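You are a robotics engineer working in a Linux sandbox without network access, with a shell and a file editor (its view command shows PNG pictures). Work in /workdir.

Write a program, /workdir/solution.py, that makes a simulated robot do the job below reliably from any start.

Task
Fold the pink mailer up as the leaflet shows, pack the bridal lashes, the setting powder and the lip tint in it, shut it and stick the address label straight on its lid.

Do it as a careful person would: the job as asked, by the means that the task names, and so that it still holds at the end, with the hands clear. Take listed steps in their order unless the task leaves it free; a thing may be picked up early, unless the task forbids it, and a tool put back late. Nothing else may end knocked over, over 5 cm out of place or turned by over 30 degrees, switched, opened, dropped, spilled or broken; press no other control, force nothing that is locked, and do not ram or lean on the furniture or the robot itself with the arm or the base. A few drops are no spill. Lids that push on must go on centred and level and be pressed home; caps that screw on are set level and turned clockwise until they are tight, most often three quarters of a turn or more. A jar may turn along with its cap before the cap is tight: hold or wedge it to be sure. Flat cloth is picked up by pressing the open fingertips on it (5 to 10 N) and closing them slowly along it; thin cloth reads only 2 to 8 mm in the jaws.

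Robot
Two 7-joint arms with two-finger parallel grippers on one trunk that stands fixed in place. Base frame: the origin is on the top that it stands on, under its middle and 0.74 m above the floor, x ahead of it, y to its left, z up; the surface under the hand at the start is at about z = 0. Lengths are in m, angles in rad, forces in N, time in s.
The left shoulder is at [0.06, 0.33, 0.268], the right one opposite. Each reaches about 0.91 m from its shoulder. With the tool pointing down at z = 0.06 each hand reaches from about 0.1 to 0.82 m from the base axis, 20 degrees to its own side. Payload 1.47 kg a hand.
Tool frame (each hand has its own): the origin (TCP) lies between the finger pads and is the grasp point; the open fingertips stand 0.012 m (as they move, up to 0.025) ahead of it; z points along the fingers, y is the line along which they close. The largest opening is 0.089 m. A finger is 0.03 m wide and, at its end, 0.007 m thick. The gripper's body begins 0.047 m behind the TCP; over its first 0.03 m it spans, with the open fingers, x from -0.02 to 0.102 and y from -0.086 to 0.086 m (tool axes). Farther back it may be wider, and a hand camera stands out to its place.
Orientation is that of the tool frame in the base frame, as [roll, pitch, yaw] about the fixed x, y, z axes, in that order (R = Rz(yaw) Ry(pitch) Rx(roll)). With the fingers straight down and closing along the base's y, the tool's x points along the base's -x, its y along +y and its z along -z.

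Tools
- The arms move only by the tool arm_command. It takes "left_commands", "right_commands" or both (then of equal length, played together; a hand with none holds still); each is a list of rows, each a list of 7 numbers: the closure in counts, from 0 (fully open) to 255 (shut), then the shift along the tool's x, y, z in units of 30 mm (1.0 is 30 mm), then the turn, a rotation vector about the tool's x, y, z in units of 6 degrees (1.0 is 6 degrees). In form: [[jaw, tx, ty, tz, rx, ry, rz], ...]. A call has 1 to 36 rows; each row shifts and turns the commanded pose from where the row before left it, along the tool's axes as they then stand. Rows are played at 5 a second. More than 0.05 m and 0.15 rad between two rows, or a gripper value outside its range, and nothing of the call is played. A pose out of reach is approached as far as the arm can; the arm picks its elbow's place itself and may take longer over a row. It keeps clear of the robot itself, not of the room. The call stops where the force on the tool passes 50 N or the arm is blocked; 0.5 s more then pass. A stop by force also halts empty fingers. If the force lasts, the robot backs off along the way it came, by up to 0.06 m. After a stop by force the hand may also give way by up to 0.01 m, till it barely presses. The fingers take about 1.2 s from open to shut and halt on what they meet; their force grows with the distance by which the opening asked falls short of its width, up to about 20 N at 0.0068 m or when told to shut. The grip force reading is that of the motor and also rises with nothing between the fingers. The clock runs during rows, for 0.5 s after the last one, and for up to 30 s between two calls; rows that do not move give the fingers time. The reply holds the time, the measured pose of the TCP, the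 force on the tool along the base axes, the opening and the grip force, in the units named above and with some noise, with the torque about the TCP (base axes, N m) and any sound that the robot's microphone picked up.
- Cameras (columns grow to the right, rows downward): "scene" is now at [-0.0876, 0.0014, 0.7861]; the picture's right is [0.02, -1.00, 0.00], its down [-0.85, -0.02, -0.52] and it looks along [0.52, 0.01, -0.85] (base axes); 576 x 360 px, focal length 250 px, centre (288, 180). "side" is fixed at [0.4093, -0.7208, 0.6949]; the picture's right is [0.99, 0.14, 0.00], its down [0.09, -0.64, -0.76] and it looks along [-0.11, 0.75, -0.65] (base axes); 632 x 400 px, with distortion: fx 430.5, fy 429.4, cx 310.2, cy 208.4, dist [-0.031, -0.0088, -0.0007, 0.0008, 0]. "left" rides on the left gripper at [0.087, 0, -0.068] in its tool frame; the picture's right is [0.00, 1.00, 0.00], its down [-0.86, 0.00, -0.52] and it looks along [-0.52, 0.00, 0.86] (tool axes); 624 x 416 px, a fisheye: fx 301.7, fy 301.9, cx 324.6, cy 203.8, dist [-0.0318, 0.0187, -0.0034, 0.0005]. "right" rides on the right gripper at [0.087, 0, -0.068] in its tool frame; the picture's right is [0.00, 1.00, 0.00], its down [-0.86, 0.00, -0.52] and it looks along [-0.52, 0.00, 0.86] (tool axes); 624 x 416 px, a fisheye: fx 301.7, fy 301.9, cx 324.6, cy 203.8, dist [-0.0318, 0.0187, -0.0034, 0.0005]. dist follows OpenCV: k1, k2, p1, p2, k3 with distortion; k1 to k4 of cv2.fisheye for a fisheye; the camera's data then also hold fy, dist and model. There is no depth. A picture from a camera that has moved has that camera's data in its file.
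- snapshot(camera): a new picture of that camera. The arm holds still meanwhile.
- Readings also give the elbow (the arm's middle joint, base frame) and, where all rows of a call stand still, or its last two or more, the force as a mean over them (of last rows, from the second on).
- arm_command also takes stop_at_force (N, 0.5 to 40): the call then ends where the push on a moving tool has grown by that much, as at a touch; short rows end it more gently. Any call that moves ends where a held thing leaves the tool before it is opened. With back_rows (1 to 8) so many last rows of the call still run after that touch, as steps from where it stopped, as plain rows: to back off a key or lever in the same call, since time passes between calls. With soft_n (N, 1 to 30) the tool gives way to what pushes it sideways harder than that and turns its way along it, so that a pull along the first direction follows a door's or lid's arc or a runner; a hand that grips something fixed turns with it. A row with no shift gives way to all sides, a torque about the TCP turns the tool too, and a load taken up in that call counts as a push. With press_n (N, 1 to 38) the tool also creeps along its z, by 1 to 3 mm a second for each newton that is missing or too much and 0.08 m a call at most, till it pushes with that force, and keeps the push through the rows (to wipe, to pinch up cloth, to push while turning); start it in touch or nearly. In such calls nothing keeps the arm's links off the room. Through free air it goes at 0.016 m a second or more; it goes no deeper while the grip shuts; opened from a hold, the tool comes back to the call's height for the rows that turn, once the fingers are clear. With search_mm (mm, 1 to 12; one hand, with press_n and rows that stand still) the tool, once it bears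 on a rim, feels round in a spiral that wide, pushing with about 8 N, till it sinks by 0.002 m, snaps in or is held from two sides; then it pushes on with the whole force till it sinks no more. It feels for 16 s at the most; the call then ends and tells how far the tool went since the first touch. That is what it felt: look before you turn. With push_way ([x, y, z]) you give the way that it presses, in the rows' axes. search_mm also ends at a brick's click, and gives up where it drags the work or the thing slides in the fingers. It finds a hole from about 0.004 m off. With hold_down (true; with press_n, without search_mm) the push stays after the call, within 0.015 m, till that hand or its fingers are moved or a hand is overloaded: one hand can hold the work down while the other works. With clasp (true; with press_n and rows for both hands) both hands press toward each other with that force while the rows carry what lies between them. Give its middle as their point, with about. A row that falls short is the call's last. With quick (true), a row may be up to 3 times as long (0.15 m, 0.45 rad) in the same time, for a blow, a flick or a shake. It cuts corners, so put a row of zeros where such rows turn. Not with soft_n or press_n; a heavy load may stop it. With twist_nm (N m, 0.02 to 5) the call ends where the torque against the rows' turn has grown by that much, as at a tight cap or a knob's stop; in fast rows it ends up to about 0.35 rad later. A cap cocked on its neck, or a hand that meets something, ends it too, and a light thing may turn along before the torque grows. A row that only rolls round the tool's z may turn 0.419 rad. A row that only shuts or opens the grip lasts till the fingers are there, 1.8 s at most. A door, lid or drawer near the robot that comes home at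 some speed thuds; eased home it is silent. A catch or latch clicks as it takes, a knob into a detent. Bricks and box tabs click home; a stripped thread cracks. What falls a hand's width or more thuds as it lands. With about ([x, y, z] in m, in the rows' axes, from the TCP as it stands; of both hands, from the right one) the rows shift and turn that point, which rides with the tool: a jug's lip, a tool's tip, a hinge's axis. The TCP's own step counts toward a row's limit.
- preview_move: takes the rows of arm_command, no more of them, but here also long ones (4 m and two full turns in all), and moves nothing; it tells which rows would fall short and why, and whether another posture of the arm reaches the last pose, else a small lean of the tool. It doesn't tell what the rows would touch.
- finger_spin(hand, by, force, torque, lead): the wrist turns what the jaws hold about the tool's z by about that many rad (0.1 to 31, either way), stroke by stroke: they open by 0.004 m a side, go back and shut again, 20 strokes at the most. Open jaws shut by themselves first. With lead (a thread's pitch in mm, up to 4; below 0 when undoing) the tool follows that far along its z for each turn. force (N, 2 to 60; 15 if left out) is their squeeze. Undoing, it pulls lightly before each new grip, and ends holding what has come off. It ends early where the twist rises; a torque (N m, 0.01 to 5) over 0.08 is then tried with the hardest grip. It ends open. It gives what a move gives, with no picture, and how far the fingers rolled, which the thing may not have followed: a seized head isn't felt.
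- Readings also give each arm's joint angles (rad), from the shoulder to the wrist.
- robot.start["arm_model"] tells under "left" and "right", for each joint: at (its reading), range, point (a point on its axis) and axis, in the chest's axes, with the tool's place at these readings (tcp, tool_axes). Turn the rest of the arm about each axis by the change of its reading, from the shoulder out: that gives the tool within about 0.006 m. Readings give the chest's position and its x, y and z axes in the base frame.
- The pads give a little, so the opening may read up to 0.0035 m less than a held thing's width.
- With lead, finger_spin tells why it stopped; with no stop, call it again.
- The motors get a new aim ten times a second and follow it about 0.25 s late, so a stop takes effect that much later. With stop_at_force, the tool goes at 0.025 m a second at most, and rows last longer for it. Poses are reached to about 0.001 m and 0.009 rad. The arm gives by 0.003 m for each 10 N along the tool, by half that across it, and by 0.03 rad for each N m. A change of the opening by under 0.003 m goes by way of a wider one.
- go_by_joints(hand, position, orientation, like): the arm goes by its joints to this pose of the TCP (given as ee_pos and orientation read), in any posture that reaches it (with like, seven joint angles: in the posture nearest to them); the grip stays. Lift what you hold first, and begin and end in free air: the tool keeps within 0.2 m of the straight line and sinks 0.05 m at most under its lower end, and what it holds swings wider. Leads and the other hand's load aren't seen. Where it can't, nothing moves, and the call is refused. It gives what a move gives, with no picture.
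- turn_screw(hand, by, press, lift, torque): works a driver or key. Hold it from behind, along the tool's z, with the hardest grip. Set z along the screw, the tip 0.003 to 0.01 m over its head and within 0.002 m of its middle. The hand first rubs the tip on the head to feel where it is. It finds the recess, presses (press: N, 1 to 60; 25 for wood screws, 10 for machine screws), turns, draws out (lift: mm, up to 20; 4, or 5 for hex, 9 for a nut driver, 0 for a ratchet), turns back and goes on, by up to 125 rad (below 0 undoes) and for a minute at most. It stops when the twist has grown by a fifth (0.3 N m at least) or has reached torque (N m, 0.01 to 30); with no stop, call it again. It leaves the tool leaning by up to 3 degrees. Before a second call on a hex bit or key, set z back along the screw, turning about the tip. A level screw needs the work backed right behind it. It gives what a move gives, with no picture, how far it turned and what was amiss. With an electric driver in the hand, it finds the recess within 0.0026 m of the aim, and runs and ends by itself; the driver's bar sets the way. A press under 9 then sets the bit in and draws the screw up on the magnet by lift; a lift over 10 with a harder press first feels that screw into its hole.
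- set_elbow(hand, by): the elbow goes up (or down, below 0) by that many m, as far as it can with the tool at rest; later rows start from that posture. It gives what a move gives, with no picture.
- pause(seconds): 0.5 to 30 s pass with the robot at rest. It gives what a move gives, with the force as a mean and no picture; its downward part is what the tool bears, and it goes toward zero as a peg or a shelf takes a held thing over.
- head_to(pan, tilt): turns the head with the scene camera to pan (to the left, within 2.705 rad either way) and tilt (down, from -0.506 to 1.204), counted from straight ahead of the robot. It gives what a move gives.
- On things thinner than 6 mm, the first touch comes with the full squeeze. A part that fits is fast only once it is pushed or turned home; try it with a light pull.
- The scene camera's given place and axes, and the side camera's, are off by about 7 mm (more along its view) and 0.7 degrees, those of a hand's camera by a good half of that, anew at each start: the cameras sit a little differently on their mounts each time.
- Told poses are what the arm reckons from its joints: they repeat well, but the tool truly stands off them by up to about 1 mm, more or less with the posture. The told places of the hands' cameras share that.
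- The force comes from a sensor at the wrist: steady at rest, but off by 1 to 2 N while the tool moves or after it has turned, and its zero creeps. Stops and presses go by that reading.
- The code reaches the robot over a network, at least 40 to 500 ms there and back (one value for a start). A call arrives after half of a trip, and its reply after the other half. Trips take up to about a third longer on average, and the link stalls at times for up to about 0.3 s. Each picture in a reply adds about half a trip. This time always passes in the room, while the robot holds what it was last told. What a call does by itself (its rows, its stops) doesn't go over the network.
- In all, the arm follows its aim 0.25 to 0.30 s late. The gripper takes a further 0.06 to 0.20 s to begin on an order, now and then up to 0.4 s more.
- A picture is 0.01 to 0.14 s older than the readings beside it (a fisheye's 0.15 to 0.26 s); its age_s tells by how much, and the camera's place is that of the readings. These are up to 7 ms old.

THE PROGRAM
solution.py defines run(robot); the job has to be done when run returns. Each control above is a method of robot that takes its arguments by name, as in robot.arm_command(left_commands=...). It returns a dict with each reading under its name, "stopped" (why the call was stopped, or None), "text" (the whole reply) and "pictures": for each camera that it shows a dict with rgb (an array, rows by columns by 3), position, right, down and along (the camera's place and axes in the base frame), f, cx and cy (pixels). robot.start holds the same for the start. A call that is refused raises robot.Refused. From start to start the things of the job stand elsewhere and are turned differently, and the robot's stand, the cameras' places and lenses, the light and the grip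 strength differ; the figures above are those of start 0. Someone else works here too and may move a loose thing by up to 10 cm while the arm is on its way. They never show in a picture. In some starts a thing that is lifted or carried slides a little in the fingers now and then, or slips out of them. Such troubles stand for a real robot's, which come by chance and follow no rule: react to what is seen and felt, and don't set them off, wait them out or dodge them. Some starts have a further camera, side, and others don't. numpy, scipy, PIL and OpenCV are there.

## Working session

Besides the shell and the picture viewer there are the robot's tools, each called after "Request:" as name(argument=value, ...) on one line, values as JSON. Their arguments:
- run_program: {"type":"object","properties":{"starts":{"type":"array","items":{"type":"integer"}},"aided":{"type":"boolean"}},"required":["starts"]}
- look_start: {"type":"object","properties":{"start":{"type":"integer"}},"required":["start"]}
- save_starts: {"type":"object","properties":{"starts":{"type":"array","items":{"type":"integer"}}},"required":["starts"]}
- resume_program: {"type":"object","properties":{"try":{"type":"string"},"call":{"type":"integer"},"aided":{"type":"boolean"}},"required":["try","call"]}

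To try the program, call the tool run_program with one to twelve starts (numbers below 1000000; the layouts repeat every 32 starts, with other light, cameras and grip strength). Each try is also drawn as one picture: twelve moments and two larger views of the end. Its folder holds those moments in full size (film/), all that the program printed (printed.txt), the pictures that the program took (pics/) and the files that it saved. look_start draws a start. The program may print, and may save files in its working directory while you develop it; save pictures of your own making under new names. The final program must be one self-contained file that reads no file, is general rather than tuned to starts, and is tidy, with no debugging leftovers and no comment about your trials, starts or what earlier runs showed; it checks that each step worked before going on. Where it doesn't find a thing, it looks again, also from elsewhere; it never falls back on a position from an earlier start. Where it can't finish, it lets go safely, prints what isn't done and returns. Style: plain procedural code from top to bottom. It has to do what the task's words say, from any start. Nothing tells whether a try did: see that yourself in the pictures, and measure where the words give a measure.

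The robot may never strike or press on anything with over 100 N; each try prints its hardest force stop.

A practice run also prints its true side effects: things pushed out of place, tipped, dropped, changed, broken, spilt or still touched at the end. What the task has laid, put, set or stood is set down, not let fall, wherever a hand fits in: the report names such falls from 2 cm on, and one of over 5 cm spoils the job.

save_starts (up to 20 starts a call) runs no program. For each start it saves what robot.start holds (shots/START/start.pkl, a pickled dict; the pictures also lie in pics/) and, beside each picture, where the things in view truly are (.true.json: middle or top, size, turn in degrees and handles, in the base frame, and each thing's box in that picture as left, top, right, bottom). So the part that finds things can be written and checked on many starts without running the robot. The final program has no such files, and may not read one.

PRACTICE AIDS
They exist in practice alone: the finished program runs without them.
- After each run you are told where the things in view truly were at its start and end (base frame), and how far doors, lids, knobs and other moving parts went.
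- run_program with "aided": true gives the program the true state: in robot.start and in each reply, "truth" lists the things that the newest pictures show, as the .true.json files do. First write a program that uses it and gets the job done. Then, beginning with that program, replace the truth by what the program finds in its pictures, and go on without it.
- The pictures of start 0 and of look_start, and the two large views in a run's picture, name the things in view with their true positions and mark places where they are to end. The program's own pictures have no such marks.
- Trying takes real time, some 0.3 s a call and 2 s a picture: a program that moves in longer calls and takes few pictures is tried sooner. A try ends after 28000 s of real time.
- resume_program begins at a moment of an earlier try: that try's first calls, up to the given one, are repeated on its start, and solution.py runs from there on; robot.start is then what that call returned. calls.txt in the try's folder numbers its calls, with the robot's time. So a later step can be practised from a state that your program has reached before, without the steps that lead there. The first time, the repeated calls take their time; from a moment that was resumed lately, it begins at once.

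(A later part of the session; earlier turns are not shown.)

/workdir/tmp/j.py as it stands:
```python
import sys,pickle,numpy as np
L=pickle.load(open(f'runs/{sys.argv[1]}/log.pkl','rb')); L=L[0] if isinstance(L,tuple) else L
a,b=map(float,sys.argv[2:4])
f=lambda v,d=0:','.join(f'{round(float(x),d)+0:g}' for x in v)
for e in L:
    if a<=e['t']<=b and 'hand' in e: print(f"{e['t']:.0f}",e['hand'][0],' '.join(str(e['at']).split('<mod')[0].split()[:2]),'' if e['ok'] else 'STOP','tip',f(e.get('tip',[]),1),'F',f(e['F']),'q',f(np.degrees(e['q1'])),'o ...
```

```bash
cd /workdir && cat dev/room.py dev/shut.py
```

```text
# ---------------------------------------------------------------- the room on the table

def park(hand, y=None, height=130):
    """Takes a hand high up beside the mailer, with its camera on it."""
    y = M['y'] if y is None else y
    position = np.array([np.clip(M['x'], 270, 400), y + 250 * LEFTWARD[hand], 260])
    if np.linalg.norm(position - S['aim'][hand][0]) > 45:
        travel({hand: (position, tool(bearing(position - (M['x'], y, 0))), OPEN * (hand != S['labeller']))}, height)
        straighten(hand)


def review(*creases, guesses=()):
    """Parks the free hands and finds the mailer again."""
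    for hand in HANDS:
        if hand != S['carrier']:
            park(hand)
    if S['reviewed'] is not S['reply']:
        locate(*creases, guesses=guesses)
        S['reviewed'] = S['reply']


def look_from(*stands, middle=0):
    """Views of both hands from mirrored stands (x, y, z, azimuth, pitch)."""
    views = []
    for x, y, z, azimuth, pitch in stands:
        travel({hand: (np.array([x, middle + side * y, z], float), tool(side * azimuth, pitch), OPEN) for hand, side in zip(HANDS, SIDES)})
        views += look(*HANDS)
    return views


def search(names, views):
    """Finds things in the views, and looks from more places while one is missing."""
    for stand in ((320, 360, 250, 0, 15), (230, 560, 250, 25, 10), (250, 170, 220, -30, 0), (130, 570, 220, 70, 10), (400, 470, 220, 60, 5), None):
        missing = []
        for name in names:
            found = find(views, name, TOP[name], S['things'][TINT][0] if name == POWDER and TINT in S['things'] else None)
            if found:
                S['things'][name] = found
            else:
                missing.append(name)
        if not missing:
            return
        if stand:
            views += look_from(stand)
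    raise Failed(f'the {missing[0]} was not found')


def survey():
    """Finds everything, learns how the cameras sit from the flat blank, and maps the free room."""
    views = look_from((320, 360, 250, 0, 15), (230, 560, 250, 25, 10))
    scene = look('scene')
    expect(find_blank(scene[0]) > 0.6, 'the flat mailer was not found')
    near = look_from((290, 150, 200, -25, 5), (310, 250, 260, 85, 0), middle=M['y']) + scene
    fit(near + views[:2], {'x': 30, 'y': 30, 'yaw': 10, **{(camera, k): (4 if k < 3 else 2) * (1 if camera in HANDS else 2)
                                                           for camera in S['table'] for k in range(6)}})
    expect(bareness(near) < 0.03, 'the mailer did not lie still')
    views += near
    search((LABEL, LASHES, TINT, POWDER), views)
    map_room(views)


def map_room(views):
    """Notes where the table ends, and how far each place above it is from the nearest obstacle."""
    x, y, z = np.meshgrid(*(np.arange(low, high + 1, 10.0) for low, high in zip(ROOM_CORNER, (1100, 800, 400))), indexing='ij', sparse=True)

    def outside(name, back, length, width):
        centre, yaw = S['things'][name]
        local = (x - centre[0] + 1j * (y - centre[1])) * np.exp(-1j * np.radians(yaw))
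        return np.maximum(abs(local.real) - length / 2, abs(local.imag - back) - width / 2)

    tray, feeder = outside(TINT, 0, 160, 260), outside(LABEL, 46, 120, 148)
    robot = (np.hypot(x, y) < 52) & (z < 65) | (abs(y) < 25) & (x > -30 - z / 8) & (x < np.where(z < 125, 75, 55 - z / 8))
    robot |= np.hypot(x - 60, abs(y) - 330) < np.where(z < 180, 64, 115)
    votes = sum(from_above(view, view['green'] | (silhouette(view, M) > 0), (300, 0, 0), 800, 10).T for view in views)
    taken = ndimage.binary_opening(votes < 1.3, np.ones((4, 4)))[..., None] & ~ndimage.binary_dilation(robot[..., :1], iterations=2)
    taken &= np.minimum(tray, feeder) > 20
    far = x[(x > 330) & (taken[:, abs(y.ravel()) < 200].mean(1, keepdims=True) > 0.15) | (x > 600)].min() - 5
    if heading(M['yaw'])[1] < 0:
        # The mailer's lid points to the leaflet, which leans away from it.
        height, S['edge'] = np.maximum(55 * taken, np.minimum(28 * np.cumsum(taken & (x > far), 0), 270)), np.inf
    else:
        height, S['edge'] = 55 * (taken & (x < far - 10)), far
    solid = (z < height) | (tray < 4) & (z < 25) | (feeder < 4) & (z < 85) | robot & (z > 15)
    S['room'] = ndimage.distance_transform_edt(~solid, 10) - 5


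def placed(points, places):
    """Points of the mailer's frame in the base frame, for many places (x, y, yaw) of the mailer."""
    flat = (points @ [1, 1j, 0]) * np.exp(1j * np.radians(places[..., 2:])) + places[..., :1] + 1j * places[..., 1:2]
    return np.stack(np.broadcast_arrays(flat.real, flat.imag, points[:, 2]), -1)


def hand_margin(hand, way, places, gripping=False):
    """How much reach, wrist turn and room a hand has to spare along a way that rides with the mailer."""
    margin, twist = np.inf, LEFTWARD[hand] * 17
    for where in way:
        wrists = placed(to_mailer([wrist(where)]), places)[..., 0, :]
        out = wrists - SHOULDER[hand]
        distance, radial = np.linalg.norm(out, axis=-1), bearing(out) - places[..., 2] + M['yaw']
        wound = twist_and_lean(hand, where)[0] - radial
        twist = wound if gripping else twist + wrap(wound - twist)
        dip = np.radians(np.interp(distance, (300, 500, 660), (65, 56, 37))) - np.arcsin(out[..., 2] / distance)
        forearm = np.stack([np.cos(dip) * np.cos(np.radians(radial)), np.cos(dip) * np.sin(np.radians(radial)), -np.sin(dip)], -1)
        forearm = forearm @ where[1][:, :2]
        last_joint = abs(twist + wrap(bearing(forearm) - twist))
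        dodge = np.linalg.norm(forearm, axis=-1) * np.sin(np.radians(np.clip(last_joint - 175, -90, 90)))
        turning = np.interp(LEFTWARD[hand] * twist, (-360, -163, -155, 160, 192, 197, 360), (-400, 0, 14, 14, 4, 0, -400))
        room = (clearance(placed(to_mailer(balls(where)), places)) - HAND_BALLS[:, 3]).min(-1)
        margin = np.minimum(margin, np.minimum.reduce([spare_reach(hand, wrists), turning, 13 - 45 * dodge, room]))
    return margin


def table_margin(points, places):
    return S['edge'] - placed(np.array([(x, y, 0) for x, y in points]), places)[..., 0].max(-1)


def card_margin(bends, places):
    return np.min([clearance(placed(outline[1], places)).min(-1) for outline in folded({**M, **bends}).values()], axis=0) - 5


def item_margin(name, places):
    """How much room an open hand has to spare between an item and the open mailer."""
    local = ((S['things'][name][0] - places) @ [1, 1j, 0]) * np.exp(-1j * np.radians(places[..., 2]))
    return np.maximum(abs(local.real) - 165, abs(local.imag - 45) - 160)


def way_to_room(grips, needs, pressed=((0, -15),), bends=(), item=None, facing=None):
    """The places by which the gripping hands can slide the mailer to the nearest one with room for the next step.

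    There the hands can go the needed ways, the pressed points are over the table, the card can bend, and the item can be gripped.
    """
    start, facing = mailer_place(), facing or squared(M['yaw'])
    spans = (24, 32, 12 if abs(wrap(M['yaw'] - facing)) < 60 else 36)
    places = start + np.stack(np.meshgrid(*(np.arange(-n, n + 1) for n in spans), indexing='ij'), -1) * (10, 10, 5)
    passing = np.minimum.reduce([card_margin({}, places), table_margin([(0, 20)], places)]
                                + [hand_margin(hand, [where], places, True) for hand, where in grips.items()])
    askew = abs(wrap(places[..., 2] - facing))
    margin = np.minimum.reduce([passing, table_margin(pressed, places), 5 * (55 - askew), places[..., 0] - 120]
                               + [card_margin(bend, places) for bend in bends]
                               + ([item_margin(item, places) / 3] if item else [])
                               + [hand_margin(hand, way, places) for hand, way in needs])
    # An arm that works far across the body may wind up at the shoulder.
    worker, way = needs[0]
    across = (-LEFTWARD[worker] * placed(to_mailer([wrist(where) for where in way]), places)[..., 1]).max(-1)
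    margin = np.minimum(margin, 12) - np.interp(across, (10, 70), (0, 7))
    toll, cost = 1 + np.minimum(passing - 8, 0) ** 2 / 4, np.full(margin.shape, 1e6)
    cost[spans] = 0
    strides = np.linalg.norm(np.indices((3, 3, 3)) - 1, axis=0)
    for _ in range(2 * max(spans)):
        cost = np.minimum(cost, ndimage.grey_erosion(cost, structure=-strides, mode='nearest') + toll)
    worth = margin - (askew / 22) ** 2 - np.maximum(cost, cost[passing > 8].min(initial=1e6)) / 8
    cells = [np.array(np.unravel_index(worth.argmax(), cost.shape))]
    if margin[spans] > min(margin[tuple(cells[0])] - 3, 6):
        return []
    cost = np.pad(cost, 1, constant_values=1e6)
    while tuple(cells[-1]) != spans:
        around = cost[tuple(slice(k, k + 3) for k in cells[-1])] + strides
        cells.append(cells[-1] - 1 + np.unravel_index(around.argmin(), around.shape))
    return [places[tuple(cell)] for cell in cells[::-1]]


def along(hands, path):
    """The ways of hands that ride with the mailer through a row of places."""
    return {hand: [(placed(to_mailer([position]), place)[0], turn('z', place[2] - M['yaw']) @ axes) for place in path]
            for hand, (position, axes) in S['aim'].items() if hand in hands}


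def slide(hands, path):
    move(along(hands, path))
    M['x'], M['y'], M['yaw'] = path[-1]


def make_room(needs, *more, **options):
    """Slides the mailer in the carrier's grip to where the ways, each given with the side of its hand, have room."""
    hand = S['carrier']
    needs = [(hand_on(side), way) for side, way in needs]
    if M['front'] > 45:
        needs.append((partner(hand), [front_grip(-side_of(hand))]))
    path = way_to_room({hand: S['aim'][hand]}, needs, *more, **options)
    if path:
        park(partner(hand), (min if hand == 'left' else max)(place[1] for place in path))
        slide([hand], path)
        check_grip()
        review()


# ---------------------------------------------------------------- packing

def sight(name):
    """Looks at a thing from close by with the nearer hand. Tells that hand, and the thing's top centre and yaw."""
    for swing in (0, 40, -40):
        hand, centre = nearer_hand(name), S['things'][name][0]
        out = (centre - SHOULDER[hand]) * [1, 1, 0]
        radial = np.clip(bearing(out), *((-55, 100) if hand == 'left' else (-100, 55)))
        stand = SHOULDER[hand] * [1, 1, 0] + max(np.linalg.norm(out), 225) * heading(radial) + 190 * UP
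        park(partner(hand), (min if hand == 'left' else max)(stand[1], M['y']))
        travel({hand: (stand, tool(radial + swing), OPEN)})
        straighten(hand)
        found = find(look(hand), name, TOP[name], centre)
        if found:
            S['things'][name] = found
            return hand, *found
    search([name], look('scene'))
    return nearer_hand(name), *S['things'][name]


def grip_for(hand, name, top, yaw):
    """The most upright grip across an item that the arm can reach: its pitch and pose."""
    radial = bearing(top - SHOULDER[hand])
    length, width, height = SIZE[name]
    for pitch in sorted(range(-36, 37, 3), key=abs):
        for quarter in (0, 90) if length == width else (0,):
            axes = tool(radial + wrap(yaw + quarter - radial, 180), pitch)
            lift = 3 + 16 * np.sin(np.radians(abs(pitch))) - height
            grip = top + lift * UP - ahead(width) * axes[:, 2], axes
            if spare_reach(hand, wrist(grip)) > 6:
                return pitch, grip
    raise Failed(f'the {name} is out of reach')


def set_down(hand, where, width):
    """Lowers what a hand carries onto a place and lets go. Tells whether it stayed in the fingers till then."""
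    for height, step in ((75, 45), (8, 45), (-0.5, 3)):
        kept = opening(hand) > width - 6
        if kept:
            move({hand: [shifted(where, height * UP)]}, step=step)
    S['load'] = None
    move({hand: [(*S['aim'][hand], width + 8), shifted(where, 90 * UP), (*shifted(where, 120 * UP), OPEN)]})
    return kept


def pick_up(name):
    """Grips an item, after a last look from just above it. Tells the hand, its pitch, and the item's top centre in the tool's frame."""
    width = SIZE[name][1]
    hand, top, yaw = sight(name)
    expect(item_margin(name, mailer_place()) > 0, 'it lies too near the mailer')
    for _ in range(3):
        travel({hand: (*shifted(grip_for(hand, name, top, yaw)[1], 35 * UP), OPEN)}, 0)
        views, before = look(hand), top
        top, yaw = S['things'][name] = find(views, name, TOP[name], top) or (top, yaw)
        expect(shows(*views, name, top), 'it is no longer there')
        if np.linalg.norm(top - before) < 11:
            top = (top + before) / 2
            break
    pitch, grip = grip_for(hand, name, top, yaw)
    move({hand: [(*S['aim'][hand], width + 24), shifted(grip, 25 * UP), grip, (*grip, 0)]})
    expect(abs(opening(hand) - width) < 7, 'the fingers missed it')
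    S['load'] = hand, grip, width
    return hand, pitch, grip[1].T @ (top - grip[0])


def pack(name):
    """Lays an item in the middle of the mailer, on top of those already in it."""
    length, width, height = SIZE[name]
    hand, place = nearer_hand(name), (0, 4, 3 + height + sum(SIZE[other][2] for other in S['packed']))

    def ease(where):
        return hand_margin(hand, [where], mailer_place())

    def inside(pitch, spot=(0, 0, 5)):
        return max((at(place, tool(azimuth, pitch), spot) for azimuth in ((-90,) if length == width else (0, 180))), key=ease)

    pitch = grip_for(hand, name, *S['things'][name])[0]
    if min(ease(inside(pitch)), item_margin(name, mailer_place()) / 3) < 6:
        grip_front(side_of(S['carrier'] or hand))
        make_room([(side_of(hand), [inside(pitch)])], item=name)
    release()
    review('lid')
    hand, pitch, spot = pick_up(name)
    travel({hand: shifted(inside(pitch, spot), (100 - place[2]) * UP)}, 185)
    held = find(look(hand), name, 100, to_base(place))
    slid = np.clip((held[0] - to_base((0, 4, 100))) @ S['aim'][hand][1][:, 0], -25, 25) if held else 0
    kept = set_down(hand, inside(pitch, spot + (slid * (abs(slid) > 8), 0, 0)), width)
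    view, = look(hand)
    spots = [to_base(np.add(place, (x, 0, 0))) for x in (-40, 0, 40)]
    covered = any(from_above(view, view['pink'], spot, width / 2, 2).mean() < 0.6 for spot in spots)
    # Shaded card is as dark as the powder, which therefore counts as there when it hides the floor.
    seen = covered if name == POWDER else any(shows(view, name, spot) for spot in spots)
    expect(seen or kept and covered, 'it is not seen in the mailer')
    S['packed'].append(name)


# ---------------------------------------------------------------- shutting

def lid_hinge():
    return BACK_CREASE + turn('x', M['back']) @ (0, 68.9, 0)


def fold_wing(side):
    """Sweeps a wing of the open lid round with one finger and pinches it flat against the lid till it sets."""
    worker = hand_on(side)

    def finger(out, forward, gap):
        slope = M['back'] + M['lid']
        point = lid_hinge() + turn('x', slope - 90) @ (side * (82 + out), -forward - 2, 52)
        return (*at(point, turn('x', slope - 82) @ outward(side, -45), (-16, side * gap / 2, ahead(gap))), gap)

    def sweeping():
        return [finger(*p) for p in ((95, -30, 56), (49, -30, 56), (49, -6, 56), (45, 31, 60), (33, 52, 68), (17, 61, 72), (0, 62, 74),
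                                     (-15, 52, 66), (-26, 39, 54), (-32, 29, 40), (-34, 20, 25), (-34, 9, 8), (-34, 5, 0))]

    grip_front(-side)
    make_room([(side, sweeping())])
    locate('lid')
    start, *way = sweeping()
    travel({worker: start})
    move({worker: way})
    wait(3)
    pinched = opening(worker)
    move({worker: way[-3:3:-1] + [finger(60, 61, 72)]})
    settle(worker)
    expect(pinched > 6, 'the wing was not caught')
    M['wing', side] = 100
    review('lid')


def bend_tuck(side):
    """Pinches the tuck flap and pushes the lid back under it till its crease sets."""
    worker = hand_on(side)

    def pinch(slope, upright):
        attitude = turn('x', upright - 90)
        return at(lid_hinge() + turn('x', slope) @ (20 * side, 99.7, 0) + attitude @ (0, 0, 30), attitude @ outward(side, -15))

    grip_front(-side)
    make_room([(side, [pinch(M['back'] + M['lid'], 85), pinch(35, 107), pinch(12, 129)])], bends=[{'lid': 12 - M['back'], 'tuck': 115}])
    way = [pinch(*p) for p in np.linspace((M['back'] + M['lid'], 85), (12, 129), 6)]
    travel({worker: (*shifted(way[0], mailer_axes() @ (0, 18, 50)), 80)})
    move({worker: [shifted(way[0], mailer_axes() @ (0, 18, 0)), (*way[0], 0)]})
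    expect(opening(worker) > 1.5, 'the tuck flap was not caught')
    move({worker: way[1:]})
    wait(7)
    expect(opening(worker) > 1.5, 'the tuck flap slipped out of the fingers')
    move({worker: [pinch(30, 124), pinch(48, 119)]})
    let_go(worker, 50, 50)
    nudge(worker, mailer_axes() @ (110 * side, 0, 20))
    M.update(lid=LID_SAG, tuck=66)


def close_lid(side):
    """One hand holds a side wall down; the other lays the lid over, steers the tuck flap in, presses it home and rights the back wall."""
    holder, worker = hand_on(-side), hand_on(side)

    def on_wall():
        return at((-89 * side, 2, 78), outward(-side, -19), (-16, 0, ahead(70)))

    def tip_at(y, z, lean=0):
        return at((0, y, z), outward(side, -8, lean), (16, 0, 25))

    def on_lid(angle, above=3):
        return tip_at(*((0, 55, 70.4) + turn('x', angle) @ (0, 84, -above))[1:])

    review('lid')
    if M['lid'] < 0:
        grip_front(side)
        make_room([(side, [tip_at(160, 112), tip_at(-74, 130, 12)]), (-side, [on_wall()])], [(0, -45), (-95 * side, -20)])
    travel({holder: (*on_wall(), 70)})
    hold(holder, push=26)
    release()
    travel({worker: (*tip_at(160, 112), 0)})
    move({worker: [tip_at(125, 130), tip_at(95, 147), on_lid(90, 7), on_lid(110, 6), on_lid(130, 5), on_lid(150), on_lid(174)]})
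    wait(8)
    move({worker: [on_lid(150), on_lid(130, 8), tip_at(-50, 150, 12), tip_at(-74, 130, 12)]})
    move({worker: [tip_at(y, z, 12) for y, z in ((-64, 110), (-55, 104), (-45, 101), (-41, 98), (-41, 86), (-43, 73), (-58, 74))]}, step=8)
    move({worker: [tip_at(-62, 85, 10), tip_at(-52, 135), tip_at(-10, 135)]})
    move({worker: [tip_at(-12, 110), tip_at(-24, 92), tip_at(-33, 78), tip_at(-37, 72), tip_at(-39, 69)]}, step=12)
    wait(3)
    let_up(worker, 30)
    move({worker: [tip_at(72, 100), tip_at(72, 58), tip_at(61, 58), tip_at(61, 58), tip_at(72, 58), tip_at(72, 110)]})
    park(worker, height=220)
    let_up(holder)
    M.update({'back': 90, 'lid': 90, 'tuck': 90, ('wing', 1): 90, ('wing', -1): 90})
    review('lid')
    expect(M['lid'] > 84, 'the lid does not stay shut')


# ---------------------------------------------------------------- labelling

def label_grip(end, centre, yaw, droop=0):
    """The pose of a level hand on one end of a label's free edge; droop swings the other end down."""
    axes = tool(yaw + 90 - 90 * end, 0, 90 * end) @ turn('z', -droop * end) @ turn('y', S['slant'])
    return centre + 29.5 * end * heading(yaw) - axes @ (-15, 0, 33), axes


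def over_lid(end, height):
    return label_grip(end, to_base((0, 4, 72 + height)), M['yaw'], 10)


def on_label(side, x, z, gap=20):
    """The pose of the hand on that side with its fingertips on the label's middle line."""
    return (*at((x * side, 4, z), outward(side), (0, 0, ahead(20))), gap)


def present_lid():
    """Slides the shut mailer between both hands to where a level hand can get over its lid, and presses its sides home again."""
    holder = nearer_hand(LABEL)
    end, sides = LEFTWARD[holder], {hand: side_of(hand) for hand in HANDS}

    def at_sides(x, z, gap=50):
        return {hand: (*at((side * x, 0, z), outward(sides['right'])), gap) for hand, side in sides.items()}

    def both(*stations, step=45):
        move({hand: [at_sides(*station)[hand] for station in stations] for hand in HANDS}, step=step)

    review()
    held = over_lid(end, 22)
    needs = [(holder, [held, shifted(held, -50 * held[1][:, 2]), shifted(held, 30 * held[1][:, 0])]),
             (partner(holder), [on_label(-end, 48, 72)])]
    path = way_to_room(at_sides(121, 35), needs, [(-60, -30), (60, -30)], facing=90 if holder == 'left' else 40) or [mailer_place()]
    travel(at_sides(123, 35))
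    both((108.5, 35), step=4)
    slide(HANDS, path)
    both((123, 35), (123, 100), (97, 100, 0), (97, 80, 0))
    both((97, 64, 0), step=3)
    wait(3)
    both((97, 100, 0), (123, 105, 0))
    # The hands go back together, since the turn may have crossed the arms.
    move(along(HANDS, path[::-1]))
    review('lid')


def take_label():
    """Peels the label off its feeder from one end."""
    if S['labeller']:
        return
    hand, centre, yaw = sight(LABEL)
    end, stand = LEFTWARD[hand], S['aim'][hand]
    # Beside the arm's own base the hand comes in at a slant.
    S['slant'] = 8 * (np.linalg.norm((centre + 130 * end * heading(yaw) - SHOULDER[hand])[:2]) < 25)
    grip = label_grip(end, centre, yaw)
    aside = 35 * heading(yaw - 90) if np.linalg.norm(wrist(grip) - SHOULDER[hand]) < 610 else 26 * end * heading(yaw)
    travel({hand: (*shifted(grip, aside), 20)}, 160)
    move({hand: [grip, (*grip, 0)]})
    way = [label_grip(end, centre + rise * UP, yaw, droop) for rise, droop in ((0.5, 4), (1, 8), (2, 12), (3, 16), (5, 20), (40, 20))]
    move({hand: way}, step=5)
    move({hand: [label_grip(end, centre + aside + 70 * UP, yaw)]})
    S['labeller'] = hand
    travel({hand: stand}, 160)
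    left_behind = find(look(hand), LABEL, TOP[LABEL], centre)
    if left_behind and np.linalg.norm(left_behind[0] - centre) < 25:
        S['labeller'] = None
    expect(S['labeller'], 'it stayed on its feeder')


def label_line(hand, height):
    """Looks how far the label over the lid is off the lid's middle line, and by how many degrees it is turned."""
    side = LEFTWARD[hand]
    travel({hand: on_label(side, 35, 160, OPEN)})
    points = max((to_mailer(points) for points in patches(*look(hand), LABEL, height)), default=np.zeros((0, 3)),
                 key=lambda points: (abs(points[:, :2]) < 45).all(1).sum())
    expect(len(points) > 2000, 'the label is not seen over the lid')
    along = (side * points[:, 0]).max() - side * points[:, 0]
    slope, offset = np.polyfit(*points[(along > 9) & (along < 52), :2].T, 1)
    return offset, np.degrees(np.arctan(slope))


def lay_label():
    """One hand holds the label straight over the lid, and the other presses its free end on."""
    holder = S['labeller']
    expect(holder, 'it is no longer in the fingers')
    presser, end = partner(holder), LEFTWARD[holder]
    travel({holder: over_lid(end, 45)}, 170)
    offset, skew = label_line(presser, 100)
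    held = shifted(swung(over_lid(end, 22), (0, offset, 0), 'z', -skew), mailer_axes() @ (0, np.clip(4 - offset, -10, 0), 0))
    move({holder: [shifted(held, 23 * UP), held]}, step=6)
    move({presser: [on_label(-end, 48, 80)]})
    move({presser: [on_label(-end, 48, 70)] * 2}, step=2)
    held, S['labeller'] = shifted(held, 4 * UP), None
    move({holder: [(*held, 8), shifted(held, mailer_axes() @ (25 * end, 0, 0))]}, step=5)
    nudge(holder, mailer_axes() @ (80 * end, -20, 40))
    let_up(presser, 25)


def press_label():
    presser = partner(nearer_hand(LABEL))
    side = LEFTWARD[presser]
    park(partner(presser))
    travel({presser: on_label(side, 25, 97)}, 0)
    for x in (25, 0, -28):
        move({presser: [on_label(side, x, 97), on_label(side, x, 78)]})
        move({presser: [on_label(side, x, 69)] * 2}, step=3)
        move({presser: [on_label(side, x, 97)]})
    offset, skew = label_line(presser, 72)
    expect(abs(offset) < 20 and abs(skew) < 6, 'it does not lie straight on the lid')
```

```bash
cd /workdir && cat dev/see.py
```

```text
# ---------------------------------------------------------------- the mailer's shape

def panel(parent, hinge, axis, corners, mirror=False):
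    """A panel of the flat blank: the panel it hangs on, its crease, and its outline on three layers of the card."""
    corners = np.array(corners + [(-x, y) for x, y in corners[::-1]] * mirror, float)
    edge = np.vstack([np.linspace(a, b, int(np.linalg.norm(b - a) // 28) + 1, endpoint=False)
                      for a, b in zip(corners, np.roll(corners, -1, 0))])
    return parent, np.r_[hinge, 1.5], np.r_[axis, 0], np.array([np.c_[edge, np.full(len(edge), z)] for z in (0.2, 1.5, 2.8)])


def blank():
    panels = {'base': panel(None, (0, 51.5), (-1, 0), [(93.3, -51.5), (93.3, 51.5)], True),
              'front': panel('base', (0, -51.5), (-1, 0), [(90, -51.5), (90, -120.3), (10, -120.3), (5, -112)], True),
              'back': panel('base', (0, 51.5), (1, 0), [(90, 51.5), (90, 120.4)], True),
              'lid': panel('back', (0, 120.4), (1, 0), [(82, 120.4), (82, 220.1)], True),
              'tuck': panel('lid', (0, 220.1), (1, 0), [(77, 220.1), (77, 262), (70.5, 275.5), (57, 282)], True)}
    for name, parent, corners in (('wing', 'lid', [(82, 122), (120, 141), (141, 165), (141, 192), (82, 212)]),
                                  ('front ear', 'front', [(90, -55.5), (135.5, -55.5), (135.5, -101), (111, -117), (90, -117)]),
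                                  ('back ear', 'back', [(90, 55.5), (135.5, 55.5), (135.5, 101), (111, 117), (90, 117)]),
                                  ('outer', 'base', [(93.3, -53), (162.3, -53), (162.3, 53), (93.3, 53)]),
                                  ('top', 'outer', [(162.3, -50), (169.3, -50), (169.3, 50), (162.3, 50)]),
                                  ('inner', 'top', [(169.3, -49.2), (236.4, -46.1), (236.4, 46.1), (169.3, 49.2)])):
        for side in SIDES:
            panels[name, side] = panel(parent if parent in panels else (parent, side), (side * corners[0][0], 0), (0, -side),
                                       [(side * x, y) for x, y in corners])
    return panels


PANELS = blank()


def folded(state):
    """Each panel's outline in the mailer's frame, with the creases bent as the state says."""
    frames, outlines = {None: (np.eye(3), np.zeros(3))}, {}
    for name, (parent, hinge, axis, outline) in PANELS.items():
        axes, origin = frames[parent]
        bent = axes @ turn(axis, state.get(name, 0))
        frames[name] = bent, origin + (axes - bent) @ hinge
        outlines[name] = outline @ bent.T + frames[name][1]
    return outlines


# ---------------------------------------------------------------- seeing

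def view_of(camera, picture):
    """A picture with its redness, blueness and brightness against the table's green, and how pink each pixel is."""
    logs = np.log(cv2.GaussianBlur(picture['rgb'].astype(np.float32), (0, 0), 0.7) + 8)
    red, blue, light = logs[..., 0] - logs[..., 1], logs[..., 2] - logs[..., 1], logs[..., 1]
    if camera not in S['table']:
        greenish = (light > 4.3) & (np.maximum(red, blue) < 0.04) & (red + blue < -0.12)
        counts, reds, blues = np.histogram2d(red[greenish], blue[greenish], 100, [(-0.4, 0.1)] * 2)
        peak = np.unravel_index(cv2.GaussianBlur(counts, (0, 0), 2).argmax(), counts.shape)
        S['table'][camera] = float(reds[peak[0]]), float(blues[peak[1]]), float(np.percentile(light[greenish], 70))
    red, blue, light = (layer - table for layer, table in zip((red, blue, light), S['table'][camera]))
    pinkness = np.minimum(red / 0.44, (red + 2 * blue) / 0.74)
    ground = (light > -1.45) & ((pinkness < 0.14) | (blue < 0.02) & (red < 0.26))
    known = cv2.morphologyEx(np.uint8(ground | (pinkness > 0.7) & (light + red > -1.3)), cv2.MORPH_OPEN, np.ones((2, 2)))
    known = cv2.morphologyEx(known, cv2.MORPH_CLOSE, np.ones((7, 7)))
    if camera in HANDS:
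        known[int(picture['cy'] + 0.55 * picture['f']):] = 0
    return dict(picture, camera=camera, red=red, blue=blue, light=light, known=np.float32(known),
                pink=np.clip((pinkness - 0.25) / 0.5, 0, 1), green=(light > -1.45) & (np.hypot(red, blue) < 0.08))


def camera_pose(view, state):
    """A view's place and axes. The state holds how far each camera sits off what is told."""
    error = np.array([state.get((view['camera'], k), 0) for k in range(6)])
    axes = np.array([view['right'], view['down'], view['along']]).T
    return 1000 * np.array(view['position']) + axes @ error[:3], axes @ turn(error[3:], 0.2)


def project(view, points, state=M):
    """The pixels of points of the base frame."""
    place, axes = camera_pose(view, state)
    seen = (points - place) @ axes
    if view.get('model') == 'fisheye':
        radius = np.hypot(seen[..., 0], seen[..., 1]) + 1e-9
        angle = np.arctan2(radius, seen[..., 2])
        scale = angle * np.polyval([*view['dist'][::-1], 1], angle ** 2) / radius
    else:
        scale = 1 / np.maximum(seen[..., 2], 1)
    return seen[..., :2] * scale[..., None] * (view['f'], view.get('fy', view['f'])) + (view['cx'], view['cy'])


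def cast(view, pixels, height):
    """Where the rays of pixels meet a level plane."""
    place, axes = camera_pose(view, M)
    flat = (pixels - np.array([view['cx'], view['cy']], float)) / (view['f'], view.get('fy', view['f']))
    if view.get('model') == 'fisheye':
        flat = cv2.fisheye.undistortPoints(flat[None], np.eye(3), np.array(view['dist'], float))[0]
    rays = np.c_[flat, np.ones(len(flat))] @ axes.T
    return place + rays * (height - place[2]) / np.minimum(rays[:, 2:], -0.05)


def from_above(view, layer, centre, reach, cell):
    """A layer of a view as a square map of the level plane about a point: x along its columns, y along its rows."""
    steps = np.arange(-reach, reach + cell / 2, cell)
    pixels = project(view, np.stack(np.meshgrid(steps, steps, 0.0), -1)[:, :, 0] + centre).astype(np.float32)
    return cv2.remap(np.float32(layer), pixels, None, cv2.INTER_LINEAR)


def silhouette(view, state):
    outlines = [layer for outline in folded(state).values() for layer in outline]
    pixels = project(view, np.vstack(outlines) @ turn('z', state['yaw']).T + (state['x'], state['y'], 0), state)
    image = np.zeros(2 * np.array(view['pink'].shape), np.uint8)
    for polygon in np.split(np.int32(np.clip(pixels, -2000, 2000) * 32 + 8.5), np.cumsum([len(o) for o in outlines])[:-1]):
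        cv2.fillPoly(image, [polygon], 255, cv2.LINE_8, 4)
    return cv2.resize(image, None, fx=0.5, fy=0.5, interpolation=cv2.INTER_AREA) / np.float32(255)


def misfit(view, state, blur):
    wrong = (silhouette(view, state) - view['pink']) * view['known']
    return cv2.GaussianBlur(cv2.resize(wrong, None, fx=1 / blur, fy=1 / blur, interpolation=cv2.INTER_AREA), (0, 0), 1).ravel()


def fit(views, doubts, blurs=(16, 8, 4, 2)):
    """Adjusts the doubted entries of M, each with its likely error, till the mailer's outline matches the views."""
    keys, firmness = list(doubts), 1 / np.array(list(doubts.values()), float) ** 2
    prior = np.array([M[key] for key in keys])
    for blur in blurs:
        for _ in range(8):
            normal, pull = np.diag(firmness), firmness * (prior - [M[key] for key in keys])
            for view in views:
                wrong = misfit(view, M, blur)
                slopes = np.zeros((len(keys), len(wrong)), np.float32)
                for k, key in enumerate(keys):
                    if key[0] not in S['table'] or key[0] == view['camera']:
                        more, less = (misfit(view, {**M, key: M[key] + step * blur}, blur) for step in (0.35, -0.35))
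                        slopes[k] = (more - less) / (0.7 * blur)
                weighed = slopes * (blur ** 3 / 4 / (1 + 40 / blur * wrong ** 2))
                normal, pull = normal + weighed @ slopes.T, pull - weighed @ wrong
            change = np.clip(np.linalg.solve(normal, pull), -1.5 * blur, 1.5 * blur)
            for key, by in zip(keys, change):
                M[key] += by
            M['lid'] = max(M['lid'], LID_SAG)
            if abs(change).max() < 0.3 * blur:
                break


def find_blank(view):
    """Sets the flat blank's place from one wide view."""
    centre, cell = np.array([220.0, 0, 3]), 6
    evidence = from_above(view, (2 * view['pink'] - 1) * view['known'], centre, 600, cell)
    matches = []
    for yaw in range(-180, 180, 5):
        shape = np.zeros((105, 105), np.float32)
        for outline in folded({}).values():
            cv2.fillPoly(shape, [np.int32((outline[0] @ turn('z', yaw).T)[:, :2] / cell + 52.5)], 1)
        _, score, _, corner = cv2.minMaxLoc(cv2.matchTemplate(evidence, 2 * shape - cv2.dilate(shape, np.ones((7, 7))), cv2.TM_CCORR))
        matches.append((score / shape.sum(), *(centre[:2] - 600 + cell * (np.array(corner) + 52)), yaw))
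    score, M['x'], M['y'], M['yaw'] = max(matches)
    return score


def colour_of(view, name, slack):
    red, blue, light = view['red'], view['blue'], view['light']
    return np.uint8({POWDER: (light < 1.2 * slack - 0.6) & (red > 0) & (red < 0.42 + slack / 2) & (blue < 0.3),
                     LASHES: (red < slack / 3 - 0.12) & (blue > -0.05) & (blue < 0.24),
                     TINT: (red > 0.15) & (blue > 0.3 - slack / 3) & (blue > 0.8 * red),
                     LABEL: (light > -0.1 - slack) & (red + blue > 0.1) & (red > -0.05) & (red < 0.29)}[name])


def shows(view, name, centre):
    return from_above(view, colour_of(view, name, 0.15), centre, SIZE[name][1] / 2, 2).mean() > 0.25


def patches(view, name, top):
    """Each patch with a thing's colour and about its size, as points of the plane of its top."""
    for slack in (-0.25, 0, 0.25):
        coloured = cv2.morphologyEx(colour_of(view, name, slack), cv2.MORPH_CLOSE, np.ones((3, 3)))
        for contour in cv2.findContours(coloured, cv2.RETR_LIST, cv2.CHAIN_APPROX_NONE)[0]:
            if cv2.contourArea(contour, oriented=True) > -60:
                continue
            rim = cast(view, contour[:, 0], top)
            if 40 < np.ptp(rim, axis=0).max() < 150:
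                filled = from_above(view, cv2.drawContours(0 * coloured, [contour], 0, 1, -1), rim.mean(0), 80, 1) > 0.5
                smooth = cv2.morphologyEx(np.uint8(filled), cv2.MORPH_OPEN, cv2.getStructuringElement(cv2.MORPH_ELLIPSE, (15, 15)))
                if smooth.any():
                    yield rim.mean(0) + np.pad(np.argwhere(smooth.T) - 80, ((0, 0), (0, 1)))


def sightings(view, name, top):
    """The likeness, top centre and yaw of each patch that may be the thing. A label has its feeder to its left."""
    for points in patches(view, name, top):
        centre, sides, yaw = cv2.minAreaRect(np.float32(points[:, :2]))
        centre, yaw = np.r_[centre, top], yaw + 90 * (sides[0] < sides[1])
        wrong = np.r_[np.sort(sides)[::-1] - SIZE[name][:2], 60 * (1 - len(points) / np.prod(sides))]
        sight = 1000 * np.array(view['position']) - centre
        likeness = np.exp(-wrong @ wrong / (90 if name == LABEL else 250)) * sight[2] / np.linalg.norm(sight)
        if name == LABEL:
            slate = (view['light'] < -0.25) & (view['blue'] > 0.05) & (view['blue'] < 0.28) & (view['red'] < 0.25)
            backing, yaw = max((from_above(view, slate, centre + 60 * heading(way + 90), 24, 4).mean(), way) for way in (yaw, yaw + 180))
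            likeness *= backing
        if likeness > 0.15:
            yield likeness, centre, yaw


def find(views, name, top, near=None):
    """The top centre and yaw of a thing as the views back them best, or None."""
    seen = [sighting for view in views for sighting in sightings(view, name, top)]
    backing = [sum(other[0] * np.exp(-np.linalg.norm(other[1] - centre) / 15) for other in seen)
               * (1 if near is None else np.exp(-np.sum((centre - near)[:2] ** 2) / 250 ** 2)) for _, centre, _ in seen]
    return seen[np.argmax(backing)][1:] if max(backing, default=0) > 0.3 else None


def look(*cameras):
    wait(0.5)
    return [view_of(camera, S['robot'].snapshot(camera=camera)['pictures'][camera]) for camera in cameras]


def bareness(views):
    """The share of the mailer's silhouette that isn't pink."""
    covered = [cv2.erode(silhouette(view, M), np.ones((4, 4))) * view['known'] for view in views]
    return sum((part * (1 - view['pink'])).sum() for part, view in zip(covered, views)) / (sum(part.sum() for part in covered) + 1)


def locate(*creases, guesses=()):
    """Looks where the mailer lies now and how far the named creases are bent; searches wider if it isn't as expected."""
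    views, before = look(*HANDS, 'scene'), dict(M)
    knowns = [view['known'] for view in views]

    def refit(doubts, blurs):
        if S['packed'] and M['lid'] < 80:
            stack = to_base([(x, y, z) for x in (-56, 56) for y in (-28, 36) for z in (3, 74)])
            for view, known in zip(views, knowns):
                view['known'] = cv2.fillConvexPoly(known.copy(), cv2.convexHull(np.int32(project(view, stack))), 0)
        fit(views, doubts, blurs)

    def wrongness(change):
        return sum((misfit(view, {**M, **change}, 4) ** 2).sum() for view in views)

    def try_out(changes):
        refit({'x': 60, 'y': 60, 'yaw': 20}, (16, 8))
        best = min(changes, key=wrongness)
        if wrongness(best) < 0.8 * wrongness({}):
            M.update(best)

    for shift in [None, 0 * UP] + [70 * heading(way) for way in range(0, 360, 60)]:
        if shift is not None:
            M.clear()
            M.update(before, x=before['x'] + shift[0], y=before['y'] + shift[1])
            loose = not any(M['outer', side] for side in SIDES)
            creases = list(dict.fromkeys(['back'] * loose + ['lid', *creases]))
            if loose:
                try_out([{'base': base, 'back': back, 'lid': lid} for back in range(0, 91, 10) for lid in (-25, 0) for base in (0, back)])
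        if guesses:
            try_out(guesses)
        for crease in creases:
            try_out([{crease: angle} for angle in range(-30 * (crease == 'lid'), 111, 10)])
        refit({'x': 30, 'y': 30, 'yaw': 15, **{crease: 15 for crease in [*creases] + ['base'] * bool(M['base'])}}, (8, 4, 2))
        if bareness(views) < 0.045:
            return
    M.clear()
    M.update(before)
    raise Failed('the mailer does not look as it should')
```

```bash
cd /workdir && cat tmp/p.py tmp/l.sh | head -50; ls runs 2>/dev/null | tail -3; ls; python3 tmp/p.py 3 0.8 111_start136:629-730:left
```

```text
# p.py cols scale RUN:t0-t1:cams[:x0,y0,x1,y1] ...   montage of a run's pictures by time -> tmp/o.png
import sys,glob,os,cv2,numpy as np
def pics(run):
    ts=[float(l.split()[1]) for l in open(f'/workdir/runs/{run}/calls.txt') if l[0].isdigit() and 'snapshot' in l]
    fs=sorted((f for f in glob.glob(f'/workdir/runs/{run}/pics/*.png') if not os.path.basename(f).startswith('000_')),key=lambda f:int(os.path.basename(f).split('_')[0]))
    return list(zip(ts[-len(fs):],fs))
if __name__=='__main__':
    if os.path.exists('/workdir/tmp/o.png'): os.remove('/workdir/tmp/o.png')
    cols,sc=int(sys.argv[1]),float(sys.argv[2]); ims=[]
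    for a in sys.argv[3:]:
        run,span,cams,*crop=a.split(':'); t0,t1=map(float,span.split('-'))
        for t,f in pics(run):
            cam=f.split('_')[-1][:-4]
            if t0<=t<=t1 and cam in cams:
                im=cv2.imread(f)
                if crop: x0,y0,x1,y1=map(int,crop[0].split(',')); im=im[y0:y1,x0:x1]
                im=cv2.resize(im,None,fx=sc,fy=sc,interpolation=cv2.INTER_CUBIC if sc>1 else cv2.INTER_AREA)
                cv2.putText(im,f"{run.split('start')[1]} {t:.0f}s {os.path.basename(f)[:-4]}",(4,14),0,0.45,(0,255,255),1); ims.append(im)
    H=max(i.shape[0] for i in ims);W=max(i.shape[1] for i in ims); cols=min(cols,len(ims))
    M=np.zeros(((len(ims)+cols-1)//cols*H,cols*W,3),np.uint8)
    for k,i in enumerate(ims): M[k//cols*H:k//cols*H+i.shape[0],k%cols*W:k%cols*W+i.shape[1]]=i
    cv2.imwrite('/workdir/tmp/o.png',M); print(len(ims),M.shape)
#!/bin/bash
# l.sh RUN [n]: troubles of each start of a run
for d in /workdir/runs/$1_start*; do echo "=== ${d##*/}"; awk '/^#/{h=$0;next} /!.*click|left the tool|travel:282/{next} /!|FAIL|at fail|REFUSED|Error/{if(h)print h;h="";print}' $d/log.txt | sed 's/, approached as far as the arm can: row [0-9]*//; s/ (the readings are from after the stop)//; s/<module>:74//; s/the force on the tool passed its limit at/force/' | cut -c1-200 | head -${2:-8}; grep "^label\|^The mailer" $d/printed.txt; done
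111_start147
111_start152
111_start157
__pycache__
dev
dev_091
dev_096
dev_099
dev_101
dev_109
dev_110
dev_111
old
pics
runs
shots
solution.py
start0
tmp
14 (1665, 1497, 3)
```

View /workdir/tmp/o.png

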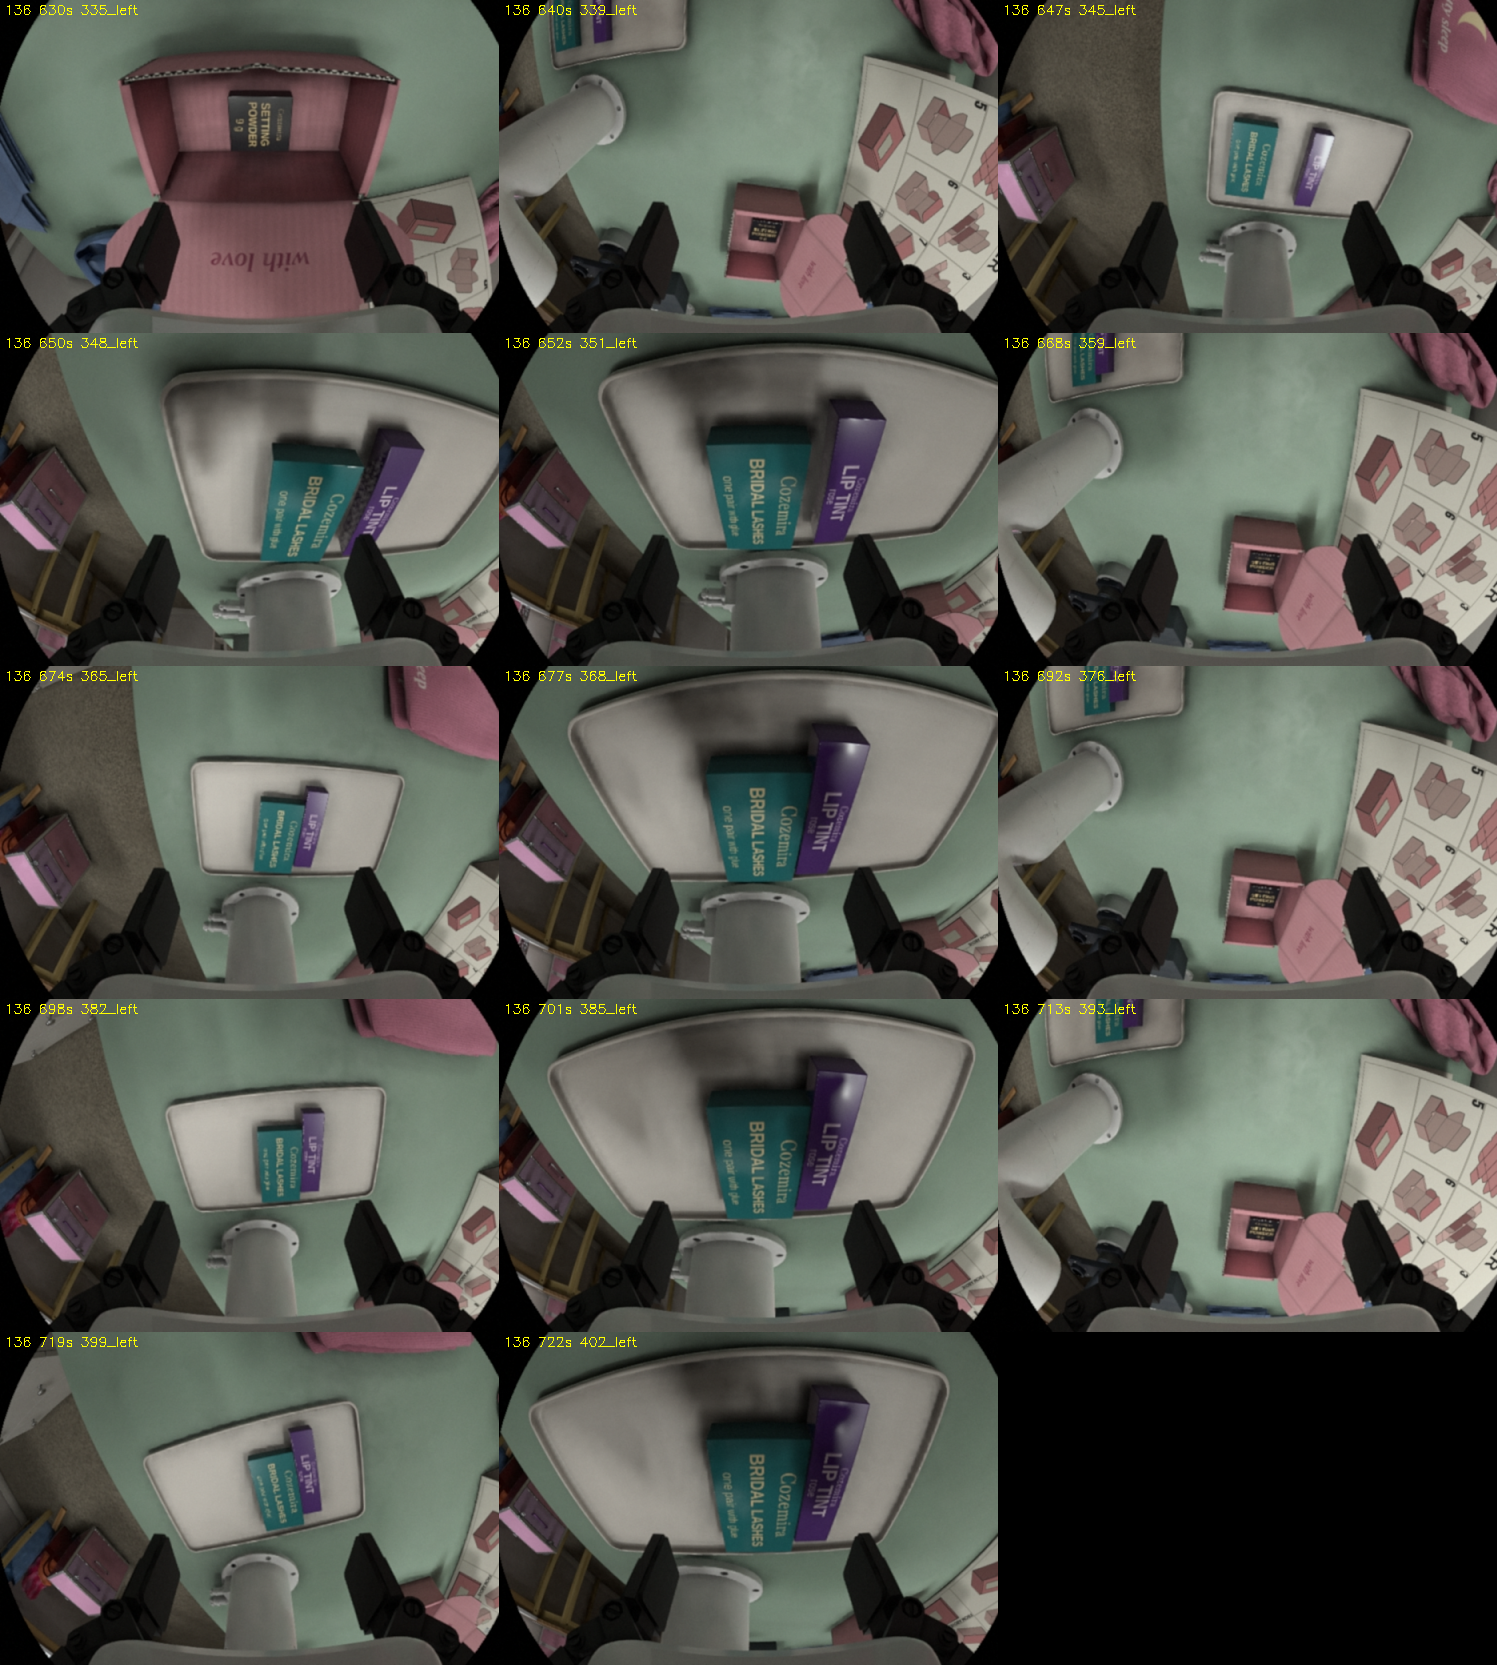

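```bash
cd /workdir && python3 tmp/j.py 111_start136 646 690 | cut -c1-200; grep -n "t6[4-8][0-9]" runs/111_start136/log.txt | cut -c1-220 | head -30; awk '$2>646 && $2<690' runs/111_start136/calls.txt | cut -c1-200
```

```text
649 l travel:293 pick_up:1210  tip -352.8,-371.6,44 F 0,1,0 q -89,-32,-10,173,-9,54,-2 o88.8
651 l travel:293 pick_up:1210  tip -346.2,-341.5,45.6 F 0,1,-1 q -85,-31,-4,172,-4,57,-1 o88.8
659 l pick_up:1218 pack:1241  tip -345.8,-341,11.3 F 1,0,4 q -84,-23,-5,174,-4,46,-1 o24.4
661 l withdraw:1472  tip -354.6,-341.6,60.2 F 0,1,0 q -84,-32,-5,170,-4,60,-1 o24.0
665 l travel:293 park:597  tip -245.9,-43.8,236.1 F 0,1,0 q -68,-65,43,143,39,93,46 o88.8
671 l travel:293 sight:1169  tip -414.3,-352.7,164.2 F 0,1,0 q -43,-67,-39,161,-36,82,35 o88.8
676 l travel:293 pick_up:1210  tip -347,-319,45.2 F 0,1,0 q -71,-33,-14,173,-8,57,8 o88.8
684 l pick_up:1218 pack:1241  tip -347.7,-318.3,11.1 F 0,1,4 q -70,-23,-16,174,-8,46,7 o24.8
686 l withdraw:1472  tip -357,-319.2,60.1 F 0,2,0 q -71,-33,-14,170,-8,61,8 o24.8
689 l travel:293 park:597  tip -246.9,-42.6,235.5 F 0,1,0 q -56,-55,39,144,31,86,56 o88.8
52:  loc t640 (336,86,-100) tf=5/6 d=0.6,-1.8,-0.1 b1.2 0s
53:  elbow t646 left -48,-68,-40,160,-37,83,36 -> -92,-52,-5,163,-4,69,4 []
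58:  at fail t659 L(-346,-341,11)F(-1,1,4)o24.4 R(245,42,236)F(1,-3,0)o88.8 bw=83/86 l=-23/-32 tf=5/6 d=0.6,-1.8,-0.1
59:  elbow t666 left -68,-65,43,143,39,93,46 -> -11,-41,7,146,5,75,83 []
60:  loc t668 (336,86,-100) tf=5/6 d=0.5,-1.8,-0.1 b1.3 0s
61:  elbow t673 left -43,-67,-39,161,-36,82,35 -> -77,-53,-12,163,-10,69,9 []
65:  at fail t684 L(-348,-318,11)F(-1,0,4)o24.8 R(245,42,236)F(1,-3,0)o88.8 bw=83/86 l=-23/-32 tf=5/6 d=0.5,-1.8,-0.1
306 646.7 s pause
307 646.8 s snapshot
308 648.6 s arm_command
309 649.7 s pause
310 649.8 s snapshot
311 651.0 s arm_command
312 652.1 s pause
313 652.1 s snapshot
314 659.0 s arm_command
315 659.0 s snapshot
316 659.1 s snapshot
317 660.9 s arm_command
318 664.8 s arm_command
319 666.5 s set_elbow
320 667.6 s pause
321 667.6 s snapshot
322 667.7 s snapshot
323 667.8 s snapshot
324 671.3 s arm_command
325 672.7 s set_elbow
326 673.8 s pause
327 673.8 s snapshot
328 675.8 s arm_command
329 676.9 s pause
330 677.0 s snapshot
331 683.8 s arm_command
332 683.9 s snapshot
333 684.0 s snapshot
334 685.6 s arm_command
335 689.2 s arm_command
```

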